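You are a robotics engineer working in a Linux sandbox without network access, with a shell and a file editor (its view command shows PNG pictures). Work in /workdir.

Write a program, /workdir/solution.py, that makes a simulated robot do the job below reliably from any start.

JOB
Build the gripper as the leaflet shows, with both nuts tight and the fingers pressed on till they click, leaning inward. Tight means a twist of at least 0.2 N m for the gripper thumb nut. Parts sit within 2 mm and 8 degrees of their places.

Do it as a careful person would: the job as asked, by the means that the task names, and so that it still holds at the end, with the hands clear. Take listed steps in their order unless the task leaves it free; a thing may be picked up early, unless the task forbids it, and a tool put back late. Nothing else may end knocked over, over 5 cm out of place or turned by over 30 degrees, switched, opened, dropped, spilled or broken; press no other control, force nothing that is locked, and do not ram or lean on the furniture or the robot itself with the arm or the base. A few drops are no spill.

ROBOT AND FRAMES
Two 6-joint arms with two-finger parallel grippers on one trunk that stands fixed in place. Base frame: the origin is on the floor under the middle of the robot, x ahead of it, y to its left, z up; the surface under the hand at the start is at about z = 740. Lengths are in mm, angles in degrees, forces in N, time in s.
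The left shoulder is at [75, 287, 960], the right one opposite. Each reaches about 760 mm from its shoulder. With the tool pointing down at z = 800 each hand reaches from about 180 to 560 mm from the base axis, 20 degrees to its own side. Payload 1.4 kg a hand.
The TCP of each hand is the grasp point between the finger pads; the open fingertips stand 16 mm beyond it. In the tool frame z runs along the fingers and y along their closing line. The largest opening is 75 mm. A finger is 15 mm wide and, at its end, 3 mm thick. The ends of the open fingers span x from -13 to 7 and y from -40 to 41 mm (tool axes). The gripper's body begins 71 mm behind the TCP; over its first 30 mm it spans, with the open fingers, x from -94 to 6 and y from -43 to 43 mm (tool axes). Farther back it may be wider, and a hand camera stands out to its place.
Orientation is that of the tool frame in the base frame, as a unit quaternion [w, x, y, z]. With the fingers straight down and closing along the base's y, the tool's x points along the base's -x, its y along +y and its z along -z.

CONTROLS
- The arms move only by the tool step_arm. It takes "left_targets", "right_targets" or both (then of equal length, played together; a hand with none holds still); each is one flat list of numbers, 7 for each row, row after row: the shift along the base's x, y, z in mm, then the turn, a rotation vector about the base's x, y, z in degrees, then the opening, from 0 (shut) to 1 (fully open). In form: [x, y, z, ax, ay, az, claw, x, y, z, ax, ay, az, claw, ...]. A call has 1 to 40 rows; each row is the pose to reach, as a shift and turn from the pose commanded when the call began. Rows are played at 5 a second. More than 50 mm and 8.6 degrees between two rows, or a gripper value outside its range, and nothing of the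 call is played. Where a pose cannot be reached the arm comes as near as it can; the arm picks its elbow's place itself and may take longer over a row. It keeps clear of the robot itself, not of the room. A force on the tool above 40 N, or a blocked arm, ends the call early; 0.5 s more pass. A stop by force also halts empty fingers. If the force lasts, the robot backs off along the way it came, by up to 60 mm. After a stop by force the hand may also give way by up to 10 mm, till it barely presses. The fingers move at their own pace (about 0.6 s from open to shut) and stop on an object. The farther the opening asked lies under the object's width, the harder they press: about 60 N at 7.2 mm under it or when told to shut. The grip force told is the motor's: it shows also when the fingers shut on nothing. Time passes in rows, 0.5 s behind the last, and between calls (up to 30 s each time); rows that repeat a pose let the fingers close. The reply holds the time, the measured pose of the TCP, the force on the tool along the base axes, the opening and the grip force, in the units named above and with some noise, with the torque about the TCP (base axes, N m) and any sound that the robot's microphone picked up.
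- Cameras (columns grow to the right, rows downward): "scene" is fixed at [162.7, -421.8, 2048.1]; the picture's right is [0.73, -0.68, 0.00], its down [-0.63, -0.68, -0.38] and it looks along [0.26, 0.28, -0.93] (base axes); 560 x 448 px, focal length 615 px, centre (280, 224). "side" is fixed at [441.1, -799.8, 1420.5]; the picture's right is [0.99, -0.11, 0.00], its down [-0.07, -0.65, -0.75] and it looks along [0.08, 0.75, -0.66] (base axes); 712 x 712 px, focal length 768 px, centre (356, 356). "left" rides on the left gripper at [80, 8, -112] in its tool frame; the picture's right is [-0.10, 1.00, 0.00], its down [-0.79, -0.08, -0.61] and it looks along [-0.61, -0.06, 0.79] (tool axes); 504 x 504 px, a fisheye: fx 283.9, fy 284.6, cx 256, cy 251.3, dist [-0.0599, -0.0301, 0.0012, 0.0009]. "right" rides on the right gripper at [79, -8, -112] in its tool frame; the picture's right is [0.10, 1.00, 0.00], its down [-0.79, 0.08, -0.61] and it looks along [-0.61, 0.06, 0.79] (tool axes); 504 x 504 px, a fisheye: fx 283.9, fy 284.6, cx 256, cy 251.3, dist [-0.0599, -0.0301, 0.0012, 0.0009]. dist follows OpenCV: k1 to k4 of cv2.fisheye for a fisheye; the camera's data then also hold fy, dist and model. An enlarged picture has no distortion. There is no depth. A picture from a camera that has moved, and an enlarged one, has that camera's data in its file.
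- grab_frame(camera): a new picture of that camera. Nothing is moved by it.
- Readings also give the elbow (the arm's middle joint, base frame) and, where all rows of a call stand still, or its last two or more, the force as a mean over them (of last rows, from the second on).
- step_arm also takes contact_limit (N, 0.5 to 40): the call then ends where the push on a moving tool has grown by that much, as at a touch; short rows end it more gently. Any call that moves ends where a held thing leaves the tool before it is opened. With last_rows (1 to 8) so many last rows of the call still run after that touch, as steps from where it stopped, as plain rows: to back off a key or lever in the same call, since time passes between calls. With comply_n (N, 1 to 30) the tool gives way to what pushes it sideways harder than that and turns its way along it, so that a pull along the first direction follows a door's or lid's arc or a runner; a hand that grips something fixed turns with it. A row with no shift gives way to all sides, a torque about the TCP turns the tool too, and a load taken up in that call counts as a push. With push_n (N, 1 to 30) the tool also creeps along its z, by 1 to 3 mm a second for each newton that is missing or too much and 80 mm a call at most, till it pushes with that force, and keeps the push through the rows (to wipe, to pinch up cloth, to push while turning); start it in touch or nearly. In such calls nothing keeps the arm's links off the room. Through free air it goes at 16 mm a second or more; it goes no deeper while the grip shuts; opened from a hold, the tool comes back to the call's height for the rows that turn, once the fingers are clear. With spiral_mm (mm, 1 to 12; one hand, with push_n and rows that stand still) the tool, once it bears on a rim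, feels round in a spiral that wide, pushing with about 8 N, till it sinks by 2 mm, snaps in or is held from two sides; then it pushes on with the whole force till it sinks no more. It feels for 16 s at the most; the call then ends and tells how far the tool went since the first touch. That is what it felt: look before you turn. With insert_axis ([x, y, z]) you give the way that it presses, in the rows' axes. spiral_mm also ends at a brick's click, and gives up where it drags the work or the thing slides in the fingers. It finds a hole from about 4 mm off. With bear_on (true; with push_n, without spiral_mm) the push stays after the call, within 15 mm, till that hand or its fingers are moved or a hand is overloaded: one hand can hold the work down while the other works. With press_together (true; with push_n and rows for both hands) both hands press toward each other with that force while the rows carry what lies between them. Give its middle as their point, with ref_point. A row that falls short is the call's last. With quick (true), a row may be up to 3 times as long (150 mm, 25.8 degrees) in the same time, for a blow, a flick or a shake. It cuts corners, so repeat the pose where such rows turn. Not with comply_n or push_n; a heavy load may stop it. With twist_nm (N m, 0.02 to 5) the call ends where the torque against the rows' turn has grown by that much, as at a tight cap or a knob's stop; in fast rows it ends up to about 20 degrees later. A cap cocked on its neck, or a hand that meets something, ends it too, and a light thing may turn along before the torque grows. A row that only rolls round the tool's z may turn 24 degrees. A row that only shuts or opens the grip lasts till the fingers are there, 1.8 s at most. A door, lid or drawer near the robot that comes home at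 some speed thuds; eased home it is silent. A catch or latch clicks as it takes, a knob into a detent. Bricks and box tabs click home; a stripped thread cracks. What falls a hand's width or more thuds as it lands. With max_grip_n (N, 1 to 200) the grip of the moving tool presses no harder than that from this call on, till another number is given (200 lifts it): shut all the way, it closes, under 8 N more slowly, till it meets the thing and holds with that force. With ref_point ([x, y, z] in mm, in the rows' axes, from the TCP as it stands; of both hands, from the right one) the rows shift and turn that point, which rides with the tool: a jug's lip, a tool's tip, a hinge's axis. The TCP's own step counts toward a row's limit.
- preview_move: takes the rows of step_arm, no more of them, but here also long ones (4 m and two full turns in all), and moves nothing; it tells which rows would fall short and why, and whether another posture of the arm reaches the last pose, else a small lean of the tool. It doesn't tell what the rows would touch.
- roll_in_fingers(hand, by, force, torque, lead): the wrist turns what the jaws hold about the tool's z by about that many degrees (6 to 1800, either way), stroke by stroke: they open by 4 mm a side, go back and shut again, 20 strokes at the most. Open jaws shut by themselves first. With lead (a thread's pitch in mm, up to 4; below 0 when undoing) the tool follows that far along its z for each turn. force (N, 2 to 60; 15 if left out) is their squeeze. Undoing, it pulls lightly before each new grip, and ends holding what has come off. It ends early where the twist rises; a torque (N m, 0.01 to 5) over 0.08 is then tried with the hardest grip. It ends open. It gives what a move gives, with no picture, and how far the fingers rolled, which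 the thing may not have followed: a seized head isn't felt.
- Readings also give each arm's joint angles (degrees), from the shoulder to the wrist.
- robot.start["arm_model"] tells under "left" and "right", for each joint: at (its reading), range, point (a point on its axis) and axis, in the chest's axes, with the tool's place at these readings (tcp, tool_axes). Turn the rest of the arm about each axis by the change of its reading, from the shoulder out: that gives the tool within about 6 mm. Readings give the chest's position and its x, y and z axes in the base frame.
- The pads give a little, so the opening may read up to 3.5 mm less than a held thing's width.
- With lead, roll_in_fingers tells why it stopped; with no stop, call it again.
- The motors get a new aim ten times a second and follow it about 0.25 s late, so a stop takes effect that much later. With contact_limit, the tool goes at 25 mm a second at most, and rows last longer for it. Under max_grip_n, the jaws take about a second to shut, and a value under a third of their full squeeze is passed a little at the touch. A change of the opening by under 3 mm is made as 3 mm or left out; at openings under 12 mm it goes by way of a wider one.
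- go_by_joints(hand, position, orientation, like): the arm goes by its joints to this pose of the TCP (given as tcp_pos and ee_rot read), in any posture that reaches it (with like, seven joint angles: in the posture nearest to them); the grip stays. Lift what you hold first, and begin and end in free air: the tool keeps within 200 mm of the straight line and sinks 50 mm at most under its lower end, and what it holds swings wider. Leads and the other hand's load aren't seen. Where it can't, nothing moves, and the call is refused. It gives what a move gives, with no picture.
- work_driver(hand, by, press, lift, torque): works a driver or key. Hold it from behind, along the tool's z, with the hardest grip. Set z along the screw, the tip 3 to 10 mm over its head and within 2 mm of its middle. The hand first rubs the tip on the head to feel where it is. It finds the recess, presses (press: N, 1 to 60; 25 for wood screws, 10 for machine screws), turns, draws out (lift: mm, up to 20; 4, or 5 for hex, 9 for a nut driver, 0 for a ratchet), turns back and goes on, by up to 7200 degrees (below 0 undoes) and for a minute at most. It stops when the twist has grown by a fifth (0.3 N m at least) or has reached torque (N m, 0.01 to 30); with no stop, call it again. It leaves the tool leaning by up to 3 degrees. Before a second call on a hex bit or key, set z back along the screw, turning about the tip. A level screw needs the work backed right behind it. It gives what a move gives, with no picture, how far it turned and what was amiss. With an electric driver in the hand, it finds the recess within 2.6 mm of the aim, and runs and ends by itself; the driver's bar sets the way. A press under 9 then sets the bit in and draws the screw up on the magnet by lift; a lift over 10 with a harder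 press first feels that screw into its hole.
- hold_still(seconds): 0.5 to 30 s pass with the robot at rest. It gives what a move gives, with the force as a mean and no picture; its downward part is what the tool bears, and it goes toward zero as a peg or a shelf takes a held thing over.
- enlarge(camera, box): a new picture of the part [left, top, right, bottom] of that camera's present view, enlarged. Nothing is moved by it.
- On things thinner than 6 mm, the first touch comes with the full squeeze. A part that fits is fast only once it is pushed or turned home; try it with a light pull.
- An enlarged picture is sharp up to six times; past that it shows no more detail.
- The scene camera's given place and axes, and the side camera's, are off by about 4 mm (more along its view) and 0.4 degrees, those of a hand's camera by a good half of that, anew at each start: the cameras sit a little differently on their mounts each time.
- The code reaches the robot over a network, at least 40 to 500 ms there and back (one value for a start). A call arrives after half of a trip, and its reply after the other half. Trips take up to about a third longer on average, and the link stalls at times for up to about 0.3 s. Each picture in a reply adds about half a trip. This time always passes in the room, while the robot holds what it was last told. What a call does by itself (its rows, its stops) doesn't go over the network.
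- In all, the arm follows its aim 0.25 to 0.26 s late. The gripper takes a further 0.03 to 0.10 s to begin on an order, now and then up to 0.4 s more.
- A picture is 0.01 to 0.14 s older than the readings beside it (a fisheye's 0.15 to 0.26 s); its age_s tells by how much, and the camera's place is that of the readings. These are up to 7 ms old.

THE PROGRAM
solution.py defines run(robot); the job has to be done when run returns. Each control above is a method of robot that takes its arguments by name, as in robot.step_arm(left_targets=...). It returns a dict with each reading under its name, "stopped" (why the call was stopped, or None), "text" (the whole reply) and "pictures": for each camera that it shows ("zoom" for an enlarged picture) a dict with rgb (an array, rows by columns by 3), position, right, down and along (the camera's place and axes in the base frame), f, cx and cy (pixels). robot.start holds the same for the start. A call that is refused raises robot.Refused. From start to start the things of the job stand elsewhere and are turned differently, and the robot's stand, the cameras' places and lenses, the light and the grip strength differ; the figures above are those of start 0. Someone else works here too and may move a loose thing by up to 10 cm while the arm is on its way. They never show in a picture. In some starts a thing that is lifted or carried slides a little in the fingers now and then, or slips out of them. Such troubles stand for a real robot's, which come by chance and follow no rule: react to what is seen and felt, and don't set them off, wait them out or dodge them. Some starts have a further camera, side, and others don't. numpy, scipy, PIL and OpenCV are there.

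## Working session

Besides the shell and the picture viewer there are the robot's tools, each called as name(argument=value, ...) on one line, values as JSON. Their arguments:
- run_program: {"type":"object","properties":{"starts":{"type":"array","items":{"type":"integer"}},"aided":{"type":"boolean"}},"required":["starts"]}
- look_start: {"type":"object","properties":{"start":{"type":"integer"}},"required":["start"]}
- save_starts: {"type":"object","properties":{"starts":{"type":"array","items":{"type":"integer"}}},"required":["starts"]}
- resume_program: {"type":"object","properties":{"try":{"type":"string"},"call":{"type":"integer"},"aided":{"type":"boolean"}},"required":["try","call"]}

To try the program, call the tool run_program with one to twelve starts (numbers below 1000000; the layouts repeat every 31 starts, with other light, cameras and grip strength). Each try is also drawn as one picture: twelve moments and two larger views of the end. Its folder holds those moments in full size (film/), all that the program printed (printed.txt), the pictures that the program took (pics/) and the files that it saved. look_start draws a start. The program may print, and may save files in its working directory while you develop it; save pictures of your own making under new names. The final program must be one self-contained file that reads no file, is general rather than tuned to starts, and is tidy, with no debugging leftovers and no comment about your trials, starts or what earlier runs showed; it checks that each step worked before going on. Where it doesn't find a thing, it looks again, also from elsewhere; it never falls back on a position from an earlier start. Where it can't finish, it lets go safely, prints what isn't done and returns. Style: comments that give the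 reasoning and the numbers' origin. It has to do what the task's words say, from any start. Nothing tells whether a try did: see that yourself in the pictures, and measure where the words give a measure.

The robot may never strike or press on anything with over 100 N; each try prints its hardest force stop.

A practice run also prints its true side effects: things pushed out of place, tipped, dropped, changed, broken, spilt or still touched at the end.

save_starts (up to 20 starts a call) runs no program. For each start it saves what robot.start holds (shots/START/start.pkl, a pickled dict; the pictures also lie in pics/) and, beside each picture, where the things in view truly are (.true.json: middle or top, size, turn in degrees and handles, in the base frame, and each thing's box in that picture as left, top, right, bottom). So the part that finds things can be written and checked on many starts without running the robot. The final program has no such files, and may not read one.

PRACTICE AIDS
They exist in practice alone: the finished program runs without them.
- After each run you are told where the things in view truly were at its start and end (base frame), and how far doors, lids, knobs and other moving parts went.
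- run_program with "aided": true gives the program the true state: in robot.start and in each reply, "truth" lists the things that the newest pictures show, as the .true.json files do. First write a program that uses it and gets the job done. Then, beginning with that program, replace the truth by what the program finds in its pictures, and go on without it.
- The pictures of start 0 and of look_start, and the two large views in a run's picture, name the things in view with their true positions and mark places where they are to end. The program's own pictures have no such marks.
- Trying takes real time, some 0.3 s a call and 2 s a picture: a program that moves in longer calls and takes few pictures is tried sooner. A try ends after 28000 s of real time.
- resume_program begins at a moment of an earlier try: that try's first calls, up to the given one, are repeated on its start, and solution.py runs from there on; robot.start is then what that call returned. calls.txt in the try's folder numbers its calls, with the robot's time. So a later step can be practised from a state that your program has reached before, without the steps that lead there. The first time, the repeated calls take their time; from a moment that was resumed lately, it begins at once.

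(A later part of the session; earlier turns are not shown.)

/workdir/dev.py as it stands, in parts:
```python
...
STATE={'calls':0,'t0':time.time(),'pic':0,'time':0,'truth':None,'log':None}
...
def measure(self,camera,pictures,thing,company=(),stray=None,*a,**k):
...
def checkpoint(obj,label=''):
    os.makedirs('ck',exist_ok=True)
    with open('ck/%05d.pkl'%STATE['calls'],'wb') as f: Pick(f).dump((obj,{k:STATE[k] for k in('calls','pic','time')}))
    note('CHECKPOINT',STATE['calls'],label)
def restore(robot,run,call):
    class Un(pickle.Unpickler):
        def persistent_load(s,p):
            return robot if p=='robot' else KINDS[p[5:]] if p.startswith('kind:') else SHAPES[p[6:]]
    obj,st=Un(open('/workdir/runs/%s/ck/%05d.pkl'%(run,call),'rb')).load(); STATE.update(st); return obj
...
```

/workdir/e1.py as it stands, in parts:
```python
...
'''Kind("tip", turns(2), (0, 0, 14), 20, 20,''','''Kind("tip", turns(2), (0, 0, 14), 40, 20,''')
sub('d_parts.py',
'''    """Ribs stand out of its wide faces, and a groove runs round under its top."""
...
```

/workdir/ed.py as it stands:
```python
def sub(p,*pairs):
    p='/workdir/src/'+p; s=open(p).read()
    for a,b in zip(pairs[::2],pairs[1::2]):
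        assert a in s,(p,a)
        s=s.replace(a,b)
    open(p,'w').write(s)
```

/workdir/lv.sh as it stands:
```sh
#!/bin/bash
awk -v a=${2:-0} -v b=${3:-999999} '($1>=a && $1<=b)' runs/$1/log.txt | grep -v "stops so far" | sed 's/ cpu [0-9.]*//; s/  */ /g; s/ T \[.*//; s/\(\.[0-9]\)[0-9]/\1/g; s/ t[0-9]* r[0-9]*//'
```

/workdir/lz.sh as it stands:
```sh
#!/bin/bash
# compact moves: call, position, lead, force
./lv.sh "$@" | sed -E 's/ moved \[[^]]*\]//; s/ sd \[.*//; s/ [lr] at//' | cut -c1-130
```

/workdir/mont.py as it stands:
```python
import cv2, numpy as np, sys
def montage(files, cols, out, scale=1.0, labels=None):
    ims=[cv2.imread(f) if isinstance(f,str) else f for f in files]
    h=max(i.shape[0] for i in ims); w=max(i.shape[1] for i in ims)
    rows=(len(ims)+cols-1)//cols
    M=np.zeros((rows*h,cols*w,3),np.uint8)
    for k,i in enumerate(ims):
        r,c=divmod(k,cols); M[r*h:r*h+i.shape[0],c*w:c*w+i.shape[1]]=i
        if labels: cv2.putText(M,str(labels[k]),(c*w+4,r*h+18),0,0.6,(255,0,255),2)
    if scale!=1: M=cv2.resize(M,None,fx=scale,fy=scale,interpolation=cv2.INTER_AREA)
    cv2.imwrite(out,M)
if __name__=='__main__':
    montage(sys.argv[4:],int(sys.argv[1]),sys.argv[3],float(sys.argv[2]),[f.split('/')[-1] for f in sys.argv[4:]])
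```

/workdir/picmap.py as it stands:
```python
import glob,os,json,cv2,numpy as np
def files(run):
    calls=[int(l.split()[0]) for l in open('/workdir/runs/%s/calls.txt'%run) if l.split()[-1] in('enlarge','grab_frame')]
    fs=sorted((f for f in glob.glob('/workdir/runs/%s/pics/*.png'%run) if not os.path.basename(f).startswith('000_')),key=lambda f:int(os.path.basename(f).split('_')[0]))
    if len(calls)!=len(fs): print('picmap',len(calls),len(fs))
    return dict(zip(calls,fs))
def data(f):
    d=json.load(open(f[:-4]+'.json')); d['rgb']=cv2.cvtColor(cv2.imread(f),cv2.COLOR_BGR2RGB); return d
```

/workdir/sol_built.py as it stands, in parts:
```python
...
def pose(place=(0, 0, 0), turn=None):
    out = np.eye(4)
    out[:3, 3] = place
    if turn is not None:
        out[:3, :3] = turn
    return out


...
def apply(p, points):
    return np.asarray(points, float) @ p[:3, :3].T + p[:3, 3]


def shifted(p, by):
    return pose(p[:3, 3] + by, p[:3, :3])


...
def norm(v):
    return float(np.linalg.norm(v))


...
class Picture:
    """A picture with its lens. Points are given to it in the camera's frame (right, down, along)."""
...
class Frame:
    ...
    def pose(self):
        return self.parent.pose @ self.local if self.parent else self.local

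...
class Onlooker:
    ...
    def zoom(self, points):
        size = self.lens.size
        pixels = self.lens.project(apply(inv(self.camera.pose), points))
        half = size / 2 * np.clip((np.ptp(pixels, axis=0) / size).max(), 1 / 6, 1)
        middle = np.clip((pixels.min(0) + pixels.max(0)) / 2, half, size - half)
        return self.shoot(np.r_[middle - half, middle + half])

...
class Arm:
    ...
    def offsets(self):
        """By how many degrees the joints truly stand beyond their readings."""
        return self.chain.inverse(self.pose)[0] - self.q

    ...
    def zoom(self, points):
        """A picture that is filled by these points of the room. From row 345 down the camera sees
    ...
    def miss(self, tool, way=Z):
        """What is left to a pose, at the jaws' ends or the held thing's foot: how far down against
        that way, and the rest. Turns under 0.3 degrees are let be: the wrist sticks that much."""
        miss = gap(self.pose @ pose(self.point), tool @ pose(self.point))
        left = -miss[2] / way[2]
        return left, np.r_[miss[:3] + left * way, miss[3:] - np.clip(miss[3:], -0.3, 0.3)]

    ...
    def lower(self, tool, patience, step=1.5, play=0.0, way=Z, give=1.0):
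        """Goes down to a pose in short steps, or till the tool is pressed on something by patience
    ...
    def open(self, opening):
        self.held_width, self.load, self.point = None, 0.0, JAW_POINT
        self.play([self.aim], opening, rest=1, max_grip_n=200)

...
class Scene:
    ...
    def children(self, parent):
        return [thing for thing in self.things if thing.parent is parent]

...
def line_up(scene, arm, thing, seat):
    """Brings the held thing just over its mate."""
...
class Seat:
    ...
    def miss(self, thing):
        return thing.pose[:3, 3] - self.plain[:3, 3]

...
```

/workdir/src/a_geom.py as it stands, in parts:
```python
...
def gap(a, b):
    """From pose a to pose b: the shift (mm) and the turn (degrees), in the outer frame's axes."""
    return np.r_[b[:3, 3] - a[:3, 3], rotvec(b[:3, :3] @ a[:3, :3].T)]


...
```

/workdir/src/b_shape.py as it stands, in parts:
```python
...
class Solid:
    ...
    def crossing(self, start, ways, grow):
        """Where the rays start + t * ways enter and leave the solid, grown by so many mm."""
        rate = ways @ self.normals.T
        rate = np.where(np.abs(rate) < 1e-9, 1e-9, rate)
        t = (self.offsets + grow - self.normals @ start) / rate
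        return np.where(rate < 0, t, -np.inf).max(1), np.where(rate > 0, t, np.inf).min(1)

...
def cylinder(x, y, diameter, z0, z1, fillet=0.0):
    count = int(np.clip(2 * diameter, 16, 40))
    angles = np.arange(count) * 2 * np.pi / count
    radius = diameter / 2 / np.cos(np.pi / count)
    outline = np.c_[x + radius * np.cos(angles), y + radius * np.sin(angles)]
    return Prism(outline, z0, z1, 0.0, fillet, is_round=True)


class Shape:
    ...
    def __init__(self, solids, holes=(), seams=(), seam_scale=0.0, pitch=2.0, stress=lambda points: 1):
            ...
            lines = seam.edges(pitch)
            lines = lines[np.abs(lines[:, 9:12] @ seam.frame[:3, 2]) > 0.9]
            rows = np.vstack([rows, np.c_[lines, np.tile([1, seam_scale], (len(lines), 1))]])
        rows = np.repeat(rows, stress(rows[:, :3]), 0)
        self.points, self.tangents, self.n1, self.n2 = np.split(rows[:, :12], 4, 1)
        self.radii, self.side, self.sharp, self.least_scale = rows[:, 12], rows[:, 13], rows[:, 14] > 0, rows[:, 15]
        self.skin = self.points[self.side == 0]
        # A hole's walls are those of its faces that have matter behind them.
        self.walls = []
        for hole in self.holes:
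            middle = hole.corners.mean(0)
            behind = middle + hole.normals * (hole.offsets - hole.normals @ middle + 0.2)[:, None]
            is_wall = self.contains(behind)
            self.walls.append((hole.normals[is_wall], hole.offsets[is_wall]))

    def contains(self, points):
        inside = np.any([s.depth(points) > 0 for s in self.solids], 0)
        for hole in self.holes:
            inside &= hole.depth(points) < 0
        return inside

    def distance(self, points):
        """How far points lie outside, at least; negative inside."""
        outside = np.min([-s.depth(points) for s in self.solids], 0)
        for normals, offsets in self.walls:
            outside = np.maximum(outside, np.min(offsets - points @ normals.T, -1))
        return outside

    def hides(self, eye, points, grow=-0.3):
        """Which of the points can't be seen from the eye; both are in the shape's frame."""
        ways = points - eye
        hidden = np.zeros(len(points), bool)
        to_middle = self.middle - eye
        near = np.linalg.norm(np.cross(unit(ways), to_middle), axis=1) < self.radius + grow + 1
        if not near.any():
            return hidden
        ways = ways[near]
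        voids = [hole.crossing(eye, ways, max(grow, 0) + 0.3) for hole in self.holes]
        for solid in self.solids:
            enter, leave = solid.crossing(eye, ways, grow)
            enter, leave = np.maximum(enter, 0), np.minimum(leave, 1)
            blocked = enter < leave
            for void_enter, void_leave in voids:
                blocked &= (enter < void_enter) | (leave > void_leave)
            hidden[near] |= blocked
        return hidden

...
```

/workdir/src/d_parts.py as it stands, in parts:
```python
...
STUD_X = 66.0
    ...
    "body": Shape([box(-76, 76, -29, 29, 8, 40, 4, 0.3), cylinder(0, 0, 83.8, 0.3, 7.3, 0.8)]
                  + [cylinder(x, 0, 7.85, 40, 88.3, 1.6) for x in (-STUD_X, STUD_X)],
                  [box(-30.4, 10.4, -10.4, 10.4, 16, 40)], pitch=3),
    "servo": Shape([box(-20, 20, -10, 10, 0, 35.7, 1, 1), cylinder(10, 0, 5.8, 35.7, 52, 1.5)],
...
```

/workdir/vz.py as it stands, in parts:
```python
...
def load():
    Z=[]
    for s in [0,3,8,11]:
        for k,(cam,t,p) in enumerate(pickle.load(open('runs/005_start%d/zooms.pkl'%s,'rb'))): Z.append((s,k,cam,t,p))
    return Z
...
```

```bash
cd /workdir && ./lz.sh 032_start1008 | cut -c1-210; ls runs/032_start1008/pics runs/032_start1008/ov
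```

```text
488 [367.3 -1.8 867.3] aim+ [54.2 -290.7 76.3] lead [-0.2 -2.4 4.2] p 0.0 w 58.1 F [-4.9 5.8 -4.3]
489 m115 body +3 q 0.7 n 178 d [-0.8 -0.1 0.1 -0.0 0.0 0.0]
490 m116 frame +0 held q 0.7 n 356 d [0.0 0.0 0.0 0.1 -0.0 0.0]
491 [309.9 -3.9 861.4] aim+ [-57.8 -3.7 3.2] lead [-0.0 -1.7 12.3] p 0.0 w 58.1 F [1.0 -1.4 -3.3]
492 [310.1 -4.3 860.9] aim+ [1.4 0.2 -1.2] lead [0.7 -1.4 11.5] p 0.0 w 58.1 F [2.3 -3.2 -2.7]
493 m117 frame +0 held q 0.7 n 356 d [0.0 -0.0 0.0 -0.0 0.0 -0.0]
493 m118 body +3 q 0.7 n 33 d [-0.2 0.8 -0.3 0.1 0.0 0.1]
494 [310.2 -5.0 855.7] aim+ [0.0 0.3 -6.6] lead [0.5 -1.0 10.1] p 0.6 w 58.1 F [2.2 -3.5 -3.0]
495 [310.2 -4.9 851.2] aim+ [0.2 0.3 -3.3] lead [0.9 -0.4 11.2] p 0.0 w 58.1 F [5.5 -8.0 -3.1]
496 [310.4 -5.3 851.0] aim+ [-0.6 1.9 0.0] lead [0.6 0.0 11.3] p 0.0 w 58.1 F [2.9 -3.5 -2.6]
497 [310.4 -5.4 851.0] aim+ [0.1 0.8 -0.0] lead [0.2 0.5 11.2] p 0.0 w 58.1 F [2.7 -4.5 -3.5]
498 [310.2 -5.2 851.0] aim+ [0.2 1.1 -0.0] lead [0.6 1.1 11.2] p 0.0 w 58.1 F [0.2 -0.8 -3.7]
499 [310.2 -5.2 851.0] aim+ [0.4 1.0 -0.0] lead [1.0 2.1 11.2] p 0.0 w 58.1 F [0.9 -3.0 -3.6]
500 m119 frame +0 held q 0.7 n 356 d [0.0 -0.0 0.0 0.0 0.0 -0.0]
500 m120 body +3 q 0.6 n 49 d [0.7 -0.4 0.4 -0.2 0.0 0.1]
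501 [309.1 -3.8 850.5] aim+ [0.3 0.2 -9.9] lead [1.3 1.9 2.3] p 0.0 w 58.1 F [1.6 -2.0 -2.2]
502 [309.1 -3.6 850.4] aim+ [0.9 -0.2 -1.3] lead [2.6 1.4 1.8] p 0.0 w 58.1 F [-1.9 1.2 -2.5]
503 [309.2 -2.5 848.6] aim+ [1.2 -0.3 -1.1] lead [3.2 0.0 2.7] p 0.0 w 58.1 F [-3.0 2.0 -2.3]
504 [310.3 -2.1 848.8] aim+ [2.3 -2.9 8.7] lead [4.2 -2.7 10.7] p 0.0 w 58.1 F [-1.6 1.5 -4.4]
505 [312.2 -4.4 848.3] aim+ [-0.6 -2.1 0.1] lead [3.1 -1.4 11.3] p 0.0 w 58.1 F [-1.3 2.6 -3.3]
506 [312.3 -4.9 848.3] aim+ [-2.4 1.6 0.0] lead [0.5 -0.7 11.0] p 0.0 w 58.1 F [3.1 -3.2 -3.2]
507 [311.9 -4.0 848.3] aim+ [-3.1 2.6 -8.5] lead [-0.9 1.1 2.8] p 0.0 w 58.1 F [1.3 -1.5 -1.5]
508 [311.6 -4.1 848.3] aim+ [-1.3 -0.1 -0.0] lead [-1.5 1.2 2.9] p 0.0 w 58.1 F [0.4 1.9 -2.3]
509 [311.6 -4.1 848.3] aim+ [0.5 -1.5 -1.6] lead [-1.0 -0.1 1.4] p 0.0 w 58.1 F [-1.1 1.6 -1.2]
510 [311.0 -3.9 847.6] aim+ [-0.5 -0.0 -1.5] lead [-1.3 0.0 0.7] p 1.1 w 58.1 F [-1.1 1.1 -1.1]
511 [310.6 -4.2 847.5] aim+ [-0.2 -0.1 -1.4] lead [-1.1 0.1 -0.6] p 1.1 w 58.1 F [-0.3 2.1 -1.0]
512 [310.5 -4.0 847.4] aim+ [0.0 0.0 -1.4] lead [-1.3 0.2 -2.0] p 2.3 w 58.1 F [-0.4 1.9 0.6]
513 [310.5 -4.0 847.3] aim+ [0.1 -0.1 -1.4] lead [-1.3 0.1 -3.3] p 3.7 w 58.1 F [0.1 -1.0 1.4]
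514 [310.5 -4.0 847.3] aim+ [0.1 -0.1 -1.4] lead [-1.2 0.1 -4.8] p 4.8 w 58.1 F [0.2 0.8 1.5]
515 [310.3 -3.9 847.1] aim+ [0.0 -0.0 -1.5] lead [-1.1 0.4 -6.1] p 6.3 w 58.1 F [0.6 0.4 1.9]
515 END
runs/032_start1008/ov:
0115.jpg
0116.jpg
0117.jpg
0118.jpg
0119.jpg
0120.jpg

runs/032_start1008/pics:
531_zoom.json
531_zoom.png
533_zoom.json
533_zoom.png
534_zoom.json
534_zoom.png
537_zoom.json
537_zoom.png
545_zoom.json
545_zoom.png
```

```bash
cd /workdir && cat src/h_grasp.py src/j_plan.py
```

```text
from g_arm import *
# ---------------------------------------------------------------------------------------------
# How each part can be held, how it can lie, and which of its poses look and fit alike
# ---------------------------------------------------------------------------------------------
MAT_Z = 740.0
LEANS = (0, 4, -4, 7, -7, 10, -10)


def turns(count, flip=False):
    about_z = [level(0, 0, 0, 360 * k / count) for k in range(count)]
    return about_z + [p @ pose(Z * flip, rot(X * 180)) for p in about_z if flip]


class Kind:
    """A kind of part. Each hold is (point between two faces, closing axis, width, depths that the
    jaws' ends may reach beyond that point, leans of the closing axis, cost). force is the grip in N,
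    tilt the most that the tool may be off the upright when the part is built in. The lesser holds
    are off its middle or weak, and only serve to move it."""

    def __init__(self, name, alike, weight_at, force, tilt, holds, lesser=(), mass=0.0):
        self.name, self.shape, self.alike, self.mass = name, SHAPES[name], np.array(alike), mass
        self.weight_at, self.force, self.tilt = np.array(weight_at, float), force, tilt
        self.holds, self.firm = holds + list(lesser), len(holds)
        self.is_round = len(alike) >= 16
        self._grasps = self._rests = None

    @property
    def grasps(self):
        """Tool poses in the part's frame, with their widths, costs, pinched points, firmness, and
        for each the two grasps that come 10 degrees further round (itself where there is none)."""
        if self._grasps is None:
            found, numbers = [], {}
            for hold, (point, axis, width, depths, leans, cost) in enumerate(self.holds):
                first = -Z if abs(axis @ Z) < 0.5 else X
                for side, depth, lean, step in product((1, -1), depths, leans, range(36)):
                    along = rot(axis * 10 * step) @ first
                    turn = np.c_[np.cross(side * axis, along), side * axis, along]
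                    straight = pose(point - turn @ [PAD_X, 0, JAW_END - depth], turn)
                    # With a lean, the higher jaw still has to reach that depth.
                    deeper = width / 2 * abs(np.tan(np.radians(lean)))
                    tool = turned(straight, turn[:, 0] * lean, np.array(point, float))
                    tool = shifted(tool, tool[:3, 2] * deeper)
                    if clearance(hand_shapes(straight, width + 7), [(self.shape, np.eye(4))], 2) >= 1.5:
                        numbers[hold, side, depth, lean, step] = len(found)
                        found.append((tool, width, cost + abs(lean) / 2 + depths.index(depth),
                                      (point, axis), hold < self.firm))
            beside = [[numbers.get((*key[:4], (key[4] + by) % 36), number) for by in (-1, 1)]
                      for key, number in numbers.items()]
            self._grasps = [np.array(column, float) for column in zip(*found)] + [np.array(beside)]
        return self._grasps

    @property
    def rests(self):
        """The poses in which it lies still on z = 0, with its weight over the origin; upright first."""
        if self._rests is None:
            corners, self._rests = self.shape.corners, []
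            downs = [-Z, Z] + ([X] if self.is_round else list(Solid(corners).normals))
            for down in downs:
                lie = Rotation.align_vectors([-Z], [down])[0].as_matrix()
                points = (corners - self.weight_at) @ lie.T
                foot = points[points[:, 2] < points[:, 2].min() + 0.05, :2]
                rolls = self.is_round and down is X
                if not rolls and (np.linalg.matrix_rank(foot - foot[0], 0.1) < 2
                                  or ConvexHull(foot).equations[:, 2].max() > 0.12 * points[:, 2].min()):
                    continue
                known = [(rest @ self.alike)[:, 2, :3] for rest in self._rests]
                if not any((ups @ lie[2]).max() > 0.999 for ups in known):
                    self._rests.append(pose(-lie @ self.weight_at - Z * points[:, 2].min(), lie))
        return self._rests


BETWEEN_TEETH = rot(Z * 11.25) @ Y
KINDS = {kind.name: kind for kind in (
    Kind("body", turns(1), (0, 0, 22), 60, 35,
         [((0, 0, 26), Y, 58, (9, 5), LEANS, 0)], mass=0.85),
    Kind("servo", turns(1), (0, 0, 18), 30, 20,
         [((0, 0, 31), Y, 20, (3.5,), (0,), 0), ((0, 0, 31), X, 40, (3.5,), (0,), 3)],
         [((0, 0, 19), Y, 20, (5,), (0,), 2), ((0, 0, 19), X, 40, (5,), (0,), 3)]),
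    Kind("spacer", turns(24, 12), (0, 0, 6), 25, 20,
         [((0, 0, 6), Y, 16, (3.5, 2), (0,), 0)]),
    Kind("frame", turns(2), (0, 0, 7), 40, 20,
         [((0, 0, 10), Y, 58, (6, 2), LEANS, 0)],
         [((0, y, 13), Y, 6.6, (4.5,), LEANS, 2) for y in (-25.7, 25.7)]),
    Kind("pinion", turns(16, 10), (0, 0, 5), 25, 20,
         [((0, 0, 5), BETWEEN_TEETH, 26.5, (2.5, 1), (0,), 0)]),
    Kind("slider", turns(1), (-13, 10, 8), 30, 20,
         [((0, 0, 25), Y, 12, (4.5,), (0,), 0), ((0, 0, 25), X, 10.8, (4.5,), (0,), 0)],
         [((0, 7, 5), Y, 30, (2.5,), (0,), 4), ((-22, 18, 5), Z, 10, (2,), (0,), 4)]),
    Kind("cover", turns(2), (0, 0, 2.9), 40, 10,
         [((0, 0, 2.9), Y, 58, (1.6,), LEANS[:3], 0)],
         [((0, 0, 2.9), Y, 58, (1.6,), LEANS[3:], 0)]
         + [((x, y, 2.9), Y, 21.5, (4, 1.6), LEANS, 2) for x in (-26.8, 26.8) for y in (-18.25, 18.25)]),
    Kind("nut", turns(24), (0, 0, 8), 30, 1,
         [((0, 0, 9), Y, 25.3, (4.5,), (0,), 0)]),
    Kind("finger", turns(1), (-3, 0, 22), 50, 20,
         [((-5, 0, 28), Y, 20, (8,), (0,), 0)],
         [((-8, 0, 47), X, 6, (8, 4.5), (0,), 1), ((0, 0, 10), X, 18, (5,), (0,), 3)]),
    Kind("tip", turns(2), (0, 0, 14), 40, 20,
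         [((0, 0, 16), Y, 21, (8, 4), (0,), 0), ((0, 0, 16), X, 13, (8, 4), (0,), 3)]),
)}
from i_scene import *
# ---------------------------------------------------------------------------------------------
# Planning: which hand takes a part how, and where it is put down on the way if it has to be
# regripped, turned over or passed to the other hand
# ---------------------------------------------------------------------------------------------
TRANSFER_COST = 12.0      # in the units of Arm.strain
SPOTS = [(x, side * y) for side in (1, -1) for x, y in ((340, 190), (310, 280), (345, 350))] \
    + [(450, 0)]
HAND_CORNERS = np.vstack([apply(place, shape.corners) for shape, place in hand_shapes(np.eye(4), 0)])
ON_JAW = np.arange(len(HAND_CORNERS)) < len(HAND_CORNERS) - len(PALM.corners) - len(CAMERA_ARM.corners)
HAND_BULK = np.array([*product((-94, -43, 8), (-50, 0, 50), (-62, -105)), *product((-26, 6), (-25, 25), [-20]),
                      *product((-94, -10), (-34, 34), (-150, -200)), *product((45, 104), (-24, 24), (-102, -137))])


def lowest(tools, openings):
    """The height of the hand's lowest corner, and of its lowest corner behind the jaws' ends."""
    up = tools[..., 2, :3]
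    heights = up @ HAND_CORNERS.T - np.abs(up[..., 1:2]) * np.asarray(openings)[..., None] / 2 * ON_JAW
    heights = heights + tools[..., 2, 3:]
    return heights.min(-1), heights[..., HAND_CORNERS[:, 2] < -40].min(-1)


def grazes(scene, thing, tools):
    """A quick test for many tool poses: whether the hand's bulk comes near the boxes round the
    other things, which are entered in a map of heights with cells of 10 mm."""
    heights, origin = np.zeros((100, 160)), np.array([0, -800])
    for other in scene.things:
        if other is not thing and other.parent is not thing:
            corners = apply(other.pose, other.shape.corners)
            (x0, y0), (x1, y1) = (np.clip((p[:2] - origin) // 10, 0, 160).astype(int)
                                  for p in (corners.min(0) - 15, corners.max(0) + 25))
            heights[x0:x1, y0:y1] = np.maximum(heights[x0:x1, y0:y1], corners[:, 2].max() + 15)
    x, y, z = np.moveaxis(tools[..., :3, :3] @ HAND_BULK.T + tools[..., :3, 3:], -2, 0)
    cells = [np.clip((p - first) // 10, 0, count - 1).astype(int)
             for p, first, count in zip((x, y), origin, heights.shape)]
    return (z < heights[cells[0], cells[1]]).any(-1)


def tilt_of(tools):
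    return np.degrees(np.arccos(np.clip(-tools[..., 2, 2], -1, 1)))


def way_out(tool):
    """Up, as nearly as the jaws can go without rubbing on what lies between them."""
    return unit(Z - tool[:3, 1] * tool[2, 1])


def posture_costs(arm, tools, widths, floor, rise, most_tilt=62):
    """What it costs to grip at these tool poses and to rise from there; inf where it can't be done."""
    costs = np.full(tools.shape[:-2], np.inf)
    ends, backs = lowest(tools, np.minimum(widths + 8, MOST_OPENING))
    tilts = tilt_of(tools)
    fine = (ends > floor + 0.9) & (backs > floor + 5) & (tilts < most_tilt + 0.5)
    raised = tools[fine]
    raised[:, 2, 3] += rise
    offsets = arm.offsets
    costs[fine] = (np.maximum(arm.strain(tools[fine], offsets), arm.strain(raised, offsets))
                   + tilts[fine] / 15 + np.maximum(floor + 2.2 - ends[fine], 0)
                   + np.maximum(floor + 12 - backs[fine], 0) / 3)
    return costs


def best_opening(tool, width, obstacles):
    """The opening that leaves the most room to both the part and its neighbours, and that room."""
    margins = [min(margin, (MOST_OPENING - width) / 2) for margin in (8, 5.5, 3.5, 2.5)]
    room, margin = -np.inf, None
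    for trial in margins:
        if min(trial, 6) > room:
            left = min(trial, clearance(hand_shapes(tool, width + 2 * trial), obstacles, 6))
            room, margin = max((room, margin), (left, trial), key=lambda pair: pair[0])
    return width + 2 * margin, room


def crowding(tool, width, obstacles):
    room = best_opening(tool, width, obstacles)[1]
    return np.inf if room < 0.8 else 1.5 * max(4.5 - room, 0) + 4 * max(2 - room, 0)


class Transfer:
    """One pick and place. alike is the turn that makes the thing's pose the one meant here; goal
    is the number of the goal that is reached, or None if the thing is only laid down, at place."""

    def __init__(self, thing, arm, alike, grasp, width, pinch, goal, place, cost):
        self.thing, self.arm, self.alike, self.grasp, self.width = thing, arm, alike, grasp, width
        self.pinch, self.axis = pinch
        self.goal, self.place, self.cost = goal, place, cost


def free_spots(scene, thing):
    room = Shape([cylinder(0, 0, 2 * max(thing.shape.radius, 45) + 20, 0, 60)], pitch=10)
    others = scene.obstacles(thing, *scene.children(thing))
    return [p for p in SPOTS if clearance([(room, level(*p, MAT_Z))], others, 1) > 0]


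def waypoints(scene, thing, finishing):
    """For each arm and grasp: the least cost of going on by way of a free spot on the mat, and the
    pose in which the part is then let go. finishing is the cost of going straight to the goal."""
    kind = thing.kind
    grasps, widths, costs, _, _, beside = kind.grasps
    spots = free_spots(scene, thing)
    # A round part on its side might roll away, so it is only ever stood on an end.
    rests = [rest for rest in kind.rests if not kind.is_round or abs(rest[2, 2]) > 0.9]
    rests = rests[:1] if scene.children(thing) else rests
    places = np.array([level(*spot, MAT_Z, yaw) @ rest
                       for spot in spots for rest in rests for yaw in range(0, 360, 15)])
    tools = places[:, None] @ grasps
    taking = np.array([posture_costs(arm, tools, widths, MAT_Z, 30) for arm in scene.arms])
    # Where the jaws reach under the part, it is let go up to 5 mm over the mat.
    drops = np.clip(MAT_Z + 2.2 - lowest(tools, np.minimum(widths + 8, MOST_OPENING))[0], 0, 5)
    tools[..., 2, 3] += drops
    laying = np.array([posture_costs(arm, tools, widths, MAT_Z, 30) for arm in scene.arms]) + drops
    is_barred = np.isfinite(np.minimum(taking, laying)).any(0)
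    is_barred[is_barred] = grazes(scene, thing, tools[is_barred])
    taking[:, is_barred] = laying[:, is_barred] = np.inf
    # A part that is let go 10 degrees off its rest drops onto it; some can't be turned over otherwise.
    choices = np.c_[np.arange(len(grasps)), beside]
    onward = np.full(finishing.shape, np.inf)
    for _ in range(3):
        rest_of_way = (taking + (costs + np.minimum(finishing, onward))[:, None]).min((0, 2))
        total = laying + rest_of_way[:, None] + TRANSFER_COST
        tipped = total.min(1)[:, choices] + [0, 8, 8]
        onward = tipped.min(2)
    used = choices[np.arange(len(grasps)), tipped.argmin(2)]
    where = np.take_along_axis(total.argmin(1), used, 1)
    return onward, tools[where, used] @ np.linalg.inv(grasps)


def plan(scene, thing, goals, rise):
    """The first transfer of the cheapest way to one of the goals, which are entered from rise mm
    above. None if there is no way."""
    kind, arms = thing.kind, scene.arms
    grasps, widths, costs, pinches, firm, _ = kind.grasps
    picks, puts = (thing.pose @ kind.alike)[:, None] @ grasps, np.array(goals)[:, None] @ grasps
    floor = scene.floor(apply(thing.pose, thing.shape.middle))
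    picking = np.array([posture_costs(arm, picks, widths, floor, 25) for arm in arms]) + costs
    putting = np.array([posture_costs(arm, puts, widths, MAT_Z, rise + 15, kind.tilt) for arm in arms])
    putting += np.where(firm, tilt_of(puts) / 8, np.inf)
    known = {}

    def checked(costs_of_arms, tools, which, grasp):
        """Adds the cost of nearness to other things, which takes time, and so only when asked."""
        key = (id(tools), which, grasp)
        if key in known:
            return True
        others = scene.obstacles(thing, *(scene.children(thing) if tools is puts else []))
        known[key] = crowding(tools[which, grasp], widths[grasp], others)
        costs_of_arms[:, which, grasp] += known[key]
        return False

    def cheapest(onward):
        while True:
            total = picking.min(1) + np.minimum(putting.min(1), onward)
            arm, grasp = np.unravel_index(total.argmin(), total.shape)
            if not np.isfinite(total[arm, grasp]):
                return None
            source, goal = picking[arm, :, grasp].argmin(), putting[arm, :, grasp].argmin()
            if putting[arm, goal, grasp] > onward[arm, grasp]:
                goal = None
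            if checked(picking, picks, source, grasp) and (goal is None or checked(putting, puts, goal, grasp)):
                return total[arm, grasp], arm, source, grasp, goal

    best, places = cheapest(np.full((2, len(grasps)), np.inf)), None
    if best is None or best[0] > TRANSFER_COST + 4:
        for arm, goal, grasp in np.argwhere(putting < putting.min() + 8)[:400]:
            checked(putting, puts, goal, grasp)
        onward, places = waypoints(scene, thing, putting.min(1))
        best = cheapest(onward)
    if best is None:
        return None
    cost, arm, source, grasp, goal = best
    return Transfer(thing, arms[arm], kind.alike[source], grasps[grasp], widths[grasp], pinches[grasp], goal,
                    places[arm, grasp] if goal is None else goals[goal], cost)


def within_reach(arm, tool):
    """The pose, drawn toward the shoulder as far as the elbow needs."""
    for _ in range(30):
        if arm.chain.inverse(tool)[1] - max(arm.offsets[2], 0) > 17:
            break
        tool = shifted(tool, 5 * unit((arm.chain.shoulder - tool[:3, 3]) * [1, 1, 0]))
    return tool


def travel(scene, arm, tool, opening=None, pace=1.0):
    """From free air to free air: up no higher than needed, so that a part that slips falls gently,
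    over by the joints, and down."""
    held = scene.children(arm)
    load = [part for thing in held for part in scene.shapes_of(thing, thing.local)]
    obstacles = scene.obstacles(*held, *(part for thing in held for part in scene.children(thing)))
    tops = [apply(place, shape.corners)[:, 2].max() for shape, place in obstacles]
    width = max(arm.width, opening or 0)

    def room(at, enough):
        shapes = hand_shapes(at, width) + [(shape, at @ place) for shape, place in load]
        low = min(apply(place, shape.corners)[:, 2].min() for shape, place in shapes)
        near = [obstacle for obstacle, top in zip(obstacles, tops) if top > low - enough]
        return min(low - MAT_Z - TRAY_FLOOR, clearance(shapes, near, enough))

    if arm.is_adrift:
        arm.renew_aim()
    start, least, best = arm.pose, 12.0, None
    lower, upper = sorted((start[2, 3], tool[2, 3]))
    for height in (lower, *(upper + 20 * np.arange(10))):
        ends = [within_reach(arm, shifted(p, Z * max(height - p[2, 3], 0))) for p in (start, tool)]
        first, last = (arm.joints_for(p) for p in ends)
        count = int(max(norm(gap(*ends)[:3]) / 12, np.abs(last - first).max() / 5)) + 2
        # At speed the tool strays some 8 mm from its path, and a held part may tip by as much; near
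        # the ends it is slow and may have less room.
        lack = 0.0
        for share in sorted(np.linspace(0, 1, count + 1)[1:-1], key=lambda s: abs(s - 0.5)):
            need = min(24 if held else 16, 7 + 3 * count * min(share, 1 - share))
            lack = max(lack, need - room(arm.links(first + (last - first) * share)[-1], need))
            if lack > least:
                break
        else:
            least, best = max(lack - 1, 0), (first, last, count)
        if lack == 0:
            break
    first, last, count = best or (first, last, count)
    goal = arm.joints_for(tool)
    easing = [first + (last - first) * s for s in (0.5 / count, 1 - 0.5 / count)]
    # A heavy load hangs some 25 mm under the aim, so the aim keeps its lead.
    lead = (arm.aim - arm.q) * (arm.load > 0)
    arm.play(lead + [first, first, *easing, last, last, (last + goal) / 2, goal], opening, pace, rest=1)
```

```bash
cd /workdir && cat > solution.py <<'P'
import sys; sys.path.insert(0,'/workdir')
from dev import *
def close(scene,arm,label):
    body=scene.body
    tops=[apply(body.pose,[s*STUD_X,0,88.3]) for s in (1,-1)]
    tops.sort(key=lambda p:norm(p-arm.camera.pose[:3,3]))
    for k,p in enumerate(tops):
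        pic=arm.zoom(np.array([p,p+1]))
        cv2.imwrite('close_%s_%d.png'%(label,k),cv2.cvtColor(pic.rgb,cv2.COLOR_RGB2BGR))
        pickle.dump((pic.rgb,pic.focal,pic.centre,pic.told),open('close_%s_%d.pkl'%(label,k),'wb'))
    checkpoint(scene,label)
@guarded
def run(robot):
    scene=restore(robot,'031_start1008',487); STATE['cap']=487+420
    seat=scene.seats['frame',1]; arm=seat.arm; thing=scene.children(arm)[0]
    def tool(h,off=np.zeros(3)): return shifted(seat.pose@inv(thing.local),Z*h+off)
    import k_skill
    old=k_skill.sight; n=[0]
    def sight2(*a):
        n[0]+=1; close(scene,arm,'s%d'%n[0]); old(*a)
    k_skill.sight=sight2
    line_up(scene,arm,thing,seat)
    print(arm.lower(tool(27),6.5,give=1.5),seat.miss(thing))
    close(scene,arm,'t')
P
```

```text
(no output)
```

resume_program(try="031_start1008", call=487)

```text
start 1008: the program ran to its end; ended at 469 s after 31 calls; force stops 0; side effects: gr guide is still touched; picture: runs/033_start1008/film.png
truly, at the start (base frame, mm): gripper body middle [515.0, -40.0, 784.0], turned 59.0 degrees; servo motor middle [545.0, 130.0, 770.0], turned -90.0 degrees; guide frame middle [618.0, 195.0, 752.0], turned -90.0 degrees; brass pinion middle [546.0, 226.0, 749.0], turned -121.0 degrees; slotted cover middle [622.0, -295.0, 755.0], turned -90.0 degrees; brass spacer middle [545.0, 275.0, 750.0], turned -90.0 degrees; toothed slider middle [479.0, 216.0, 759.0], turned -90.0 degrees; rubber fingertip middle [528.0, -276.0, 757.0], turned 42.0 degrees; brass spacer middle [477.0, 275.0, 750.0], turned -90.0 degrees; toothed slider middle [459.0, 112.0, 759.0], turned 5.0 degrees; rubber fingertip middle [547.0, -320.0, 757.0], turned -89.0 degrees; gripper thumb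 nut middle [545.0, -370.0, 751.0], turned -90.0 degrees; gripper finger middle [545.0, -227.0, 772.0], turned -90.0 degrees; gripper thumb nut middle [499.0, -392.0, 751.0], turned -19.0 degrees; gripper finger middle [508.0, -216.0, 754.0], turned 13.0 degrees; gripper drive tray middle [550.0, 195.0, 746.0], turned -90.0 degrees
truly, at the end (base frame, mm): gripper body middle [323.0, -4.0, 784.0], turned 90.0 degrees; servo motor middle [323.0, -13.0, 782.0], turned 90.0 degrees; guide frame middle [323.0, -3.0, 825.0], turned -90.0 degrees; brass pinion middle [546.0, 226.0, 749.0], turned -121.0 degrees; slotted cover middle [622.0, -295.0, 755.0], turned -90.0 degrees; brass spacer middle [323.0, -69.0, 786.0], turned -115.0 degrees; toothed slider middle [479.0, 216.0, 759.0], turned -90.0 degrees; rubber fingertip middle [528.0, -276.0, 757.0], turned 42.0 degrees; brass spacer middle [322.0, 63.0, 786.0], turned -136.0 degrees; toothed slider middle [459.0, 112.0, 759.0], turned 5.0 degrees; rubber fingertip middle [547.0, -320.0, 757.0], turned -89.0 degrees; gripper thumb nut middle [545.0, -370.0, 751.0], turned -90.0 degrees; gripper finger middle [545.0, -227.0, 772.0], turned -90.0 degrees; gripper thumb nut middle [499.0, -392.0, 751.0], turned -19.0 degrees; gripper finger middle [508.0, -216.0, 754.0], turned 13.0 degrees; gripper drive tray middle [550.0, 195.0, 746.0], turned -90.0 degrees
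False [ 0.07  0.85 26.49]
calls 518 real 39 cpu 2
```

```bash
cd /workdir && python - <<'P'
import cv2
from mont import montage
ims=[cv2.resize(cv2.imread('runs/033_start1008/close_%s_%d.png'%(l,k)),(500,500)) for k in (0,1) for l in ('s1','s2','t')]
montage(ims,3,'pics/m.png',0.9)
P
```

```text
(no output)
```

View /workdir/pics/m.png

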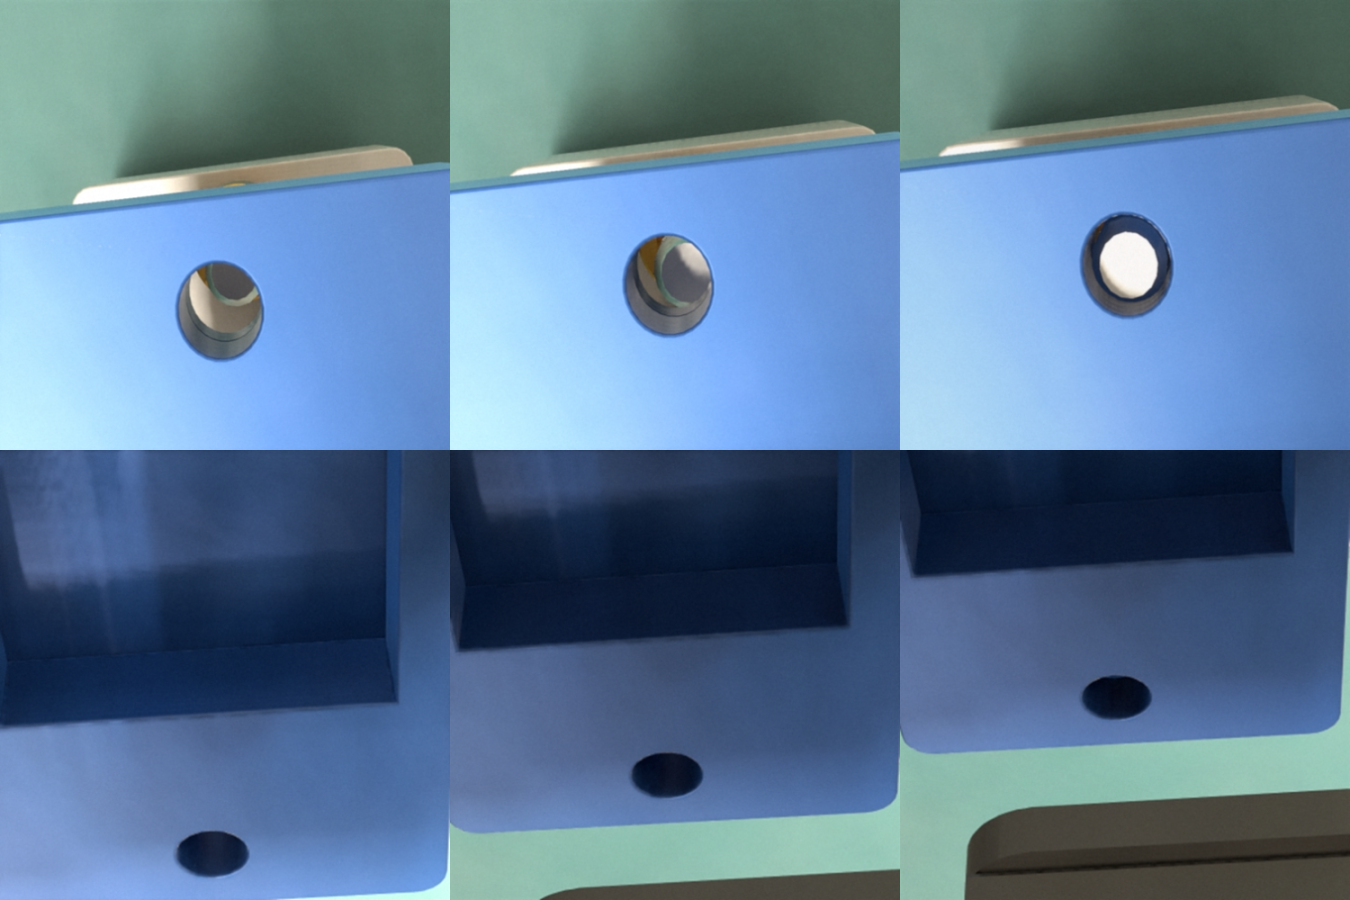

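```bash
cd /workdir && rm -rf src_bak5 && cp -r src src_bak5 && cat ed.py && python - <<'P'
from ed import sub
sub('b_shape.py', '''        self.walls = []
        for hole in self.holes:
            middle = hole.corners.mean(0)
            behind = middle + hole.normals * (hole.offsets - hole.normals @ middle + 0.2)[:, None]
            is_wall = self.contains(behind)
            self.walls.append((hole.normals[is_wall], hole.offsets[is_wall]))
''','''        self.walls = []
        for hole in self.holes:
            middle = hole.corners.mean(0)
            behind = middle + hole.normals * (hole.offsets - hole.normals @ middle + 0.2)[:, None]
            self.walls.append(self.contains(behind))
''','''        for normals, offsets in self.walls:
            outside = np.maximum(outside, np.min(offsets - points @ normals.T, -1))
''','''        for hole, is_wall in zip(self.holes, self.walls):
            outside = np.maximum(outside, np.min(hole.offsets[is_wall] - points @ hole.normals[is_wall].T, -1))
''','''        voids = [hole.crossing(eye, ways, max(grow, 0) + 0.3) for hole in self.holes]
''','''        voids = [hole.crossing(eye, ways, np.where(is_wall, -min(grow, 0.2), max(grow, 0) + 0.3))
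                 for hole, is_wall in zip(self.holes, self.walls)]
''')
sub('d_parts.py','''                  + [cylinder(x, 0, 7.85, 40, 88.3, 1.6) for x in (-STUD_X, STUD_X)],
''','''                  + [cylinder(x, 0, *sizes) for x in (-STUD_X, STUD_X)
                     for sizes in ((7.85, 40, 87.3), (5.9, 88.1, 88.3))],
''')
P
cat runs/033_start1008/calls.txt | tail -34 | head -40; ls runs/033_start1008/ck runs/033_start1008/pics
```

```text
def sub(p,*pairs):
    p='/workdir/src/'+p; s=open(p).read()
    for a,b in zip(pairs[::2],pairs[1::2]):
        assert a in s,(p,a)
        s=s.replace(a,b)
    open(p,'w').write(s)
485 442.6 s step_arm
486 443.4 s step_arm
487 443.4 s enlarge
488 451.5 s step_arm
489 451.5 s enlarge
490 451.7 s enlarge
491 453.4 s step_arm
492 454.2 s step_arm
493 454.9 s step_arm
494 455.0 s enlarge
495 455.1 s enlarge
496 455.2 s enlarge
497 456.1 s step_arm
498 456.8 s step_arm
499 457.6 s step_arm
500 458.4 s step_arm
501 459.2 s step_arm
502 459.9 s step_arm
503 460.0 s enlarge
504 460.1 s enlarge
505 460.2 s enlarge
506 461.1 s step_arm
507 461.9 s step_arm
508 462.6 s step_arm
509 463.4 s step_arm
510 464.1 s step_arm
511 464.9 s step_arm
512 465.7 s step_arm
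513 466.4 s step_arm
514 467.2 s step_arm
515 468.0 s step_arm
516 469.1 s step_arm
517 469.2 s enlarge
518 469.3 s enlarge
runs/033_start1008/ck:
00495.pkl
00504.pkl
00518.pkl

runs/033_start1008/pics:
532_zoom.json
532_zoom.png
534_zoom.json
534_zoom.png
535_zoom.json
535_zoom.png
539_zoom.json
539_zoom.png
540_zoom.json
540_zoom.png
541_zoom.json
541_zoom.png
548_zoom.json
548_zoom.png
549_zoom.json
549_zoom.png
550_zoom.json
550_zoom.png
563_zoom.json
563_zoom.png
564_zoom.json
564_zoom.png
```

```bash
cd /workdir && python - <<'P'
from ed import sub
sub('b_shape.py','np.where(is_wall, -min(grow, 0.2), max(grow, 0) + 0.3)','0.3 + max(grow, 0) * ~is_wall')
P
mkdir -p /tmp/o && cat > t14.py <<'P'
import os; os.chdir('/tmp/o')
import sys; sys.path.insert(0,'/workdir')
from dev import *
import picmap
from mont import montage
ims=[]
for ck,close,wide in ((495,532+2,None),(504,539,None),(518,563,None)):
    pass
for ck,c in ((495,'534'),(504,'548'),(518,'563')):
    for name in sorted(os.listdir('/workdir/runs/033_start1008/pics')): pass
    scene=restore(None,'033_start1008',ck)
    seat=scene.seats['frame',1]; arm=seat.arm; thing=scene.children(arm)[0]; body=scene.body
    lab={495:'s1',504:'s2',518:'t'}[ck]
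    rgb,focal,centre,told=pickle.load(open('/workdir/runs/033_start1008/close_%s_0.pkl'%lab,'rb'))
    pic=Picture(dict(rgb=rgb,right=told[:3,0],down=told[:3,1],along=told[:3,2],position=told[:3,3],f=focal[0],cx=centre[0]+.5,cy=centre[1]+.5))
    # the enlarged picture looks its own way
    print('before',gap(seat.pose,thing.pose))
    f=scene.measure(arm.camera,[pic],thing); print('frame',f.quality,f.count); ims.append(cv2.imread('ov/%04d.jpg'%STATE['pic']))
    f=scene.measure(arm.camera,[pic],body,scene.children(body)); print('body',f.quality,f.count); ims.append(cv2.imread('ov/%04d.jpg'%STATE['pic']))
    print('after',gap(seat.pose,thing.pose))
montage([cv2.resize(i,(600,600)) for i in ims[::2]+ims[1::2]],3,'/workdir/pics/m.png',0.8)
P
python t14.py; tail -6 /tmp/o/log.txt
```

```text
before [-0.94 -0.7  50.88  0.24  0.29 -0.7 ]
frame 0.5850867033004761 58
body 0.6690822243690491 37
after [-0.99 -0.59 50.65  0.38  0.13 -0.67]
before [-0.66  0.46 37.79 -0.33 -0.12 -0.45]
frame 0.6618582606315613 56
body 0.7334430813789368 44
after [-1.1   0.72 38.11 -0.34 -0.51 -0.39]
before [-0.12  0.69 26.32 -0.1   0.06 -0.15]
frame 0.6037786602973938 48
body 0.5918853282928467 39
after [-0.18  0.66 25.71  0.09  0.1  -0.17]
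495 t455 r0   m117 frame +0 held q 0.59 n 58 d [0.03 -0.06 0.21 0.30 0.02 0.01] sd [0.07 0.08 0.12] sw -0.4% cpu 0.0
495 t455 r0   m118 body +3  q 0.67 n 37 d [-0.04 -0.07 0.38 0.16 0.18 -0.01] sd [0.15 0.12 0.29] sw -0.4% cpu 0.0
504 t460 r0   m119 frame +0 held q 0.66 n 56 d [-0.01 -0.04 0.20 0.14 -0.22 0.00] sd [0.06 0.07 0.10] sw -0.4% cpu 0.0
504 t460 r0   m120 body +3  q 0.73 n 44 d [0.39 -0.22 -0.14 0.15 0.17 -0.06] sd [0.14 0.12 0.27] sw -0.3% cpu 0.0
518 t469 r0   m121 frame +0 held q 0.60 n 48 d [-0.02 -0.05 0.21 0.16 -0.12 0.00] sd [0.06 0.06 0.09] sw -0.4% cpu 0.0
518 t469 r0   m122 body +3  q 0.59 n 39 d [0.13 -0.02 0.81 -0.02 -0.16 0.02] sd [0.17 0.14 0.24] sw -0.4% cpu 0.0
```

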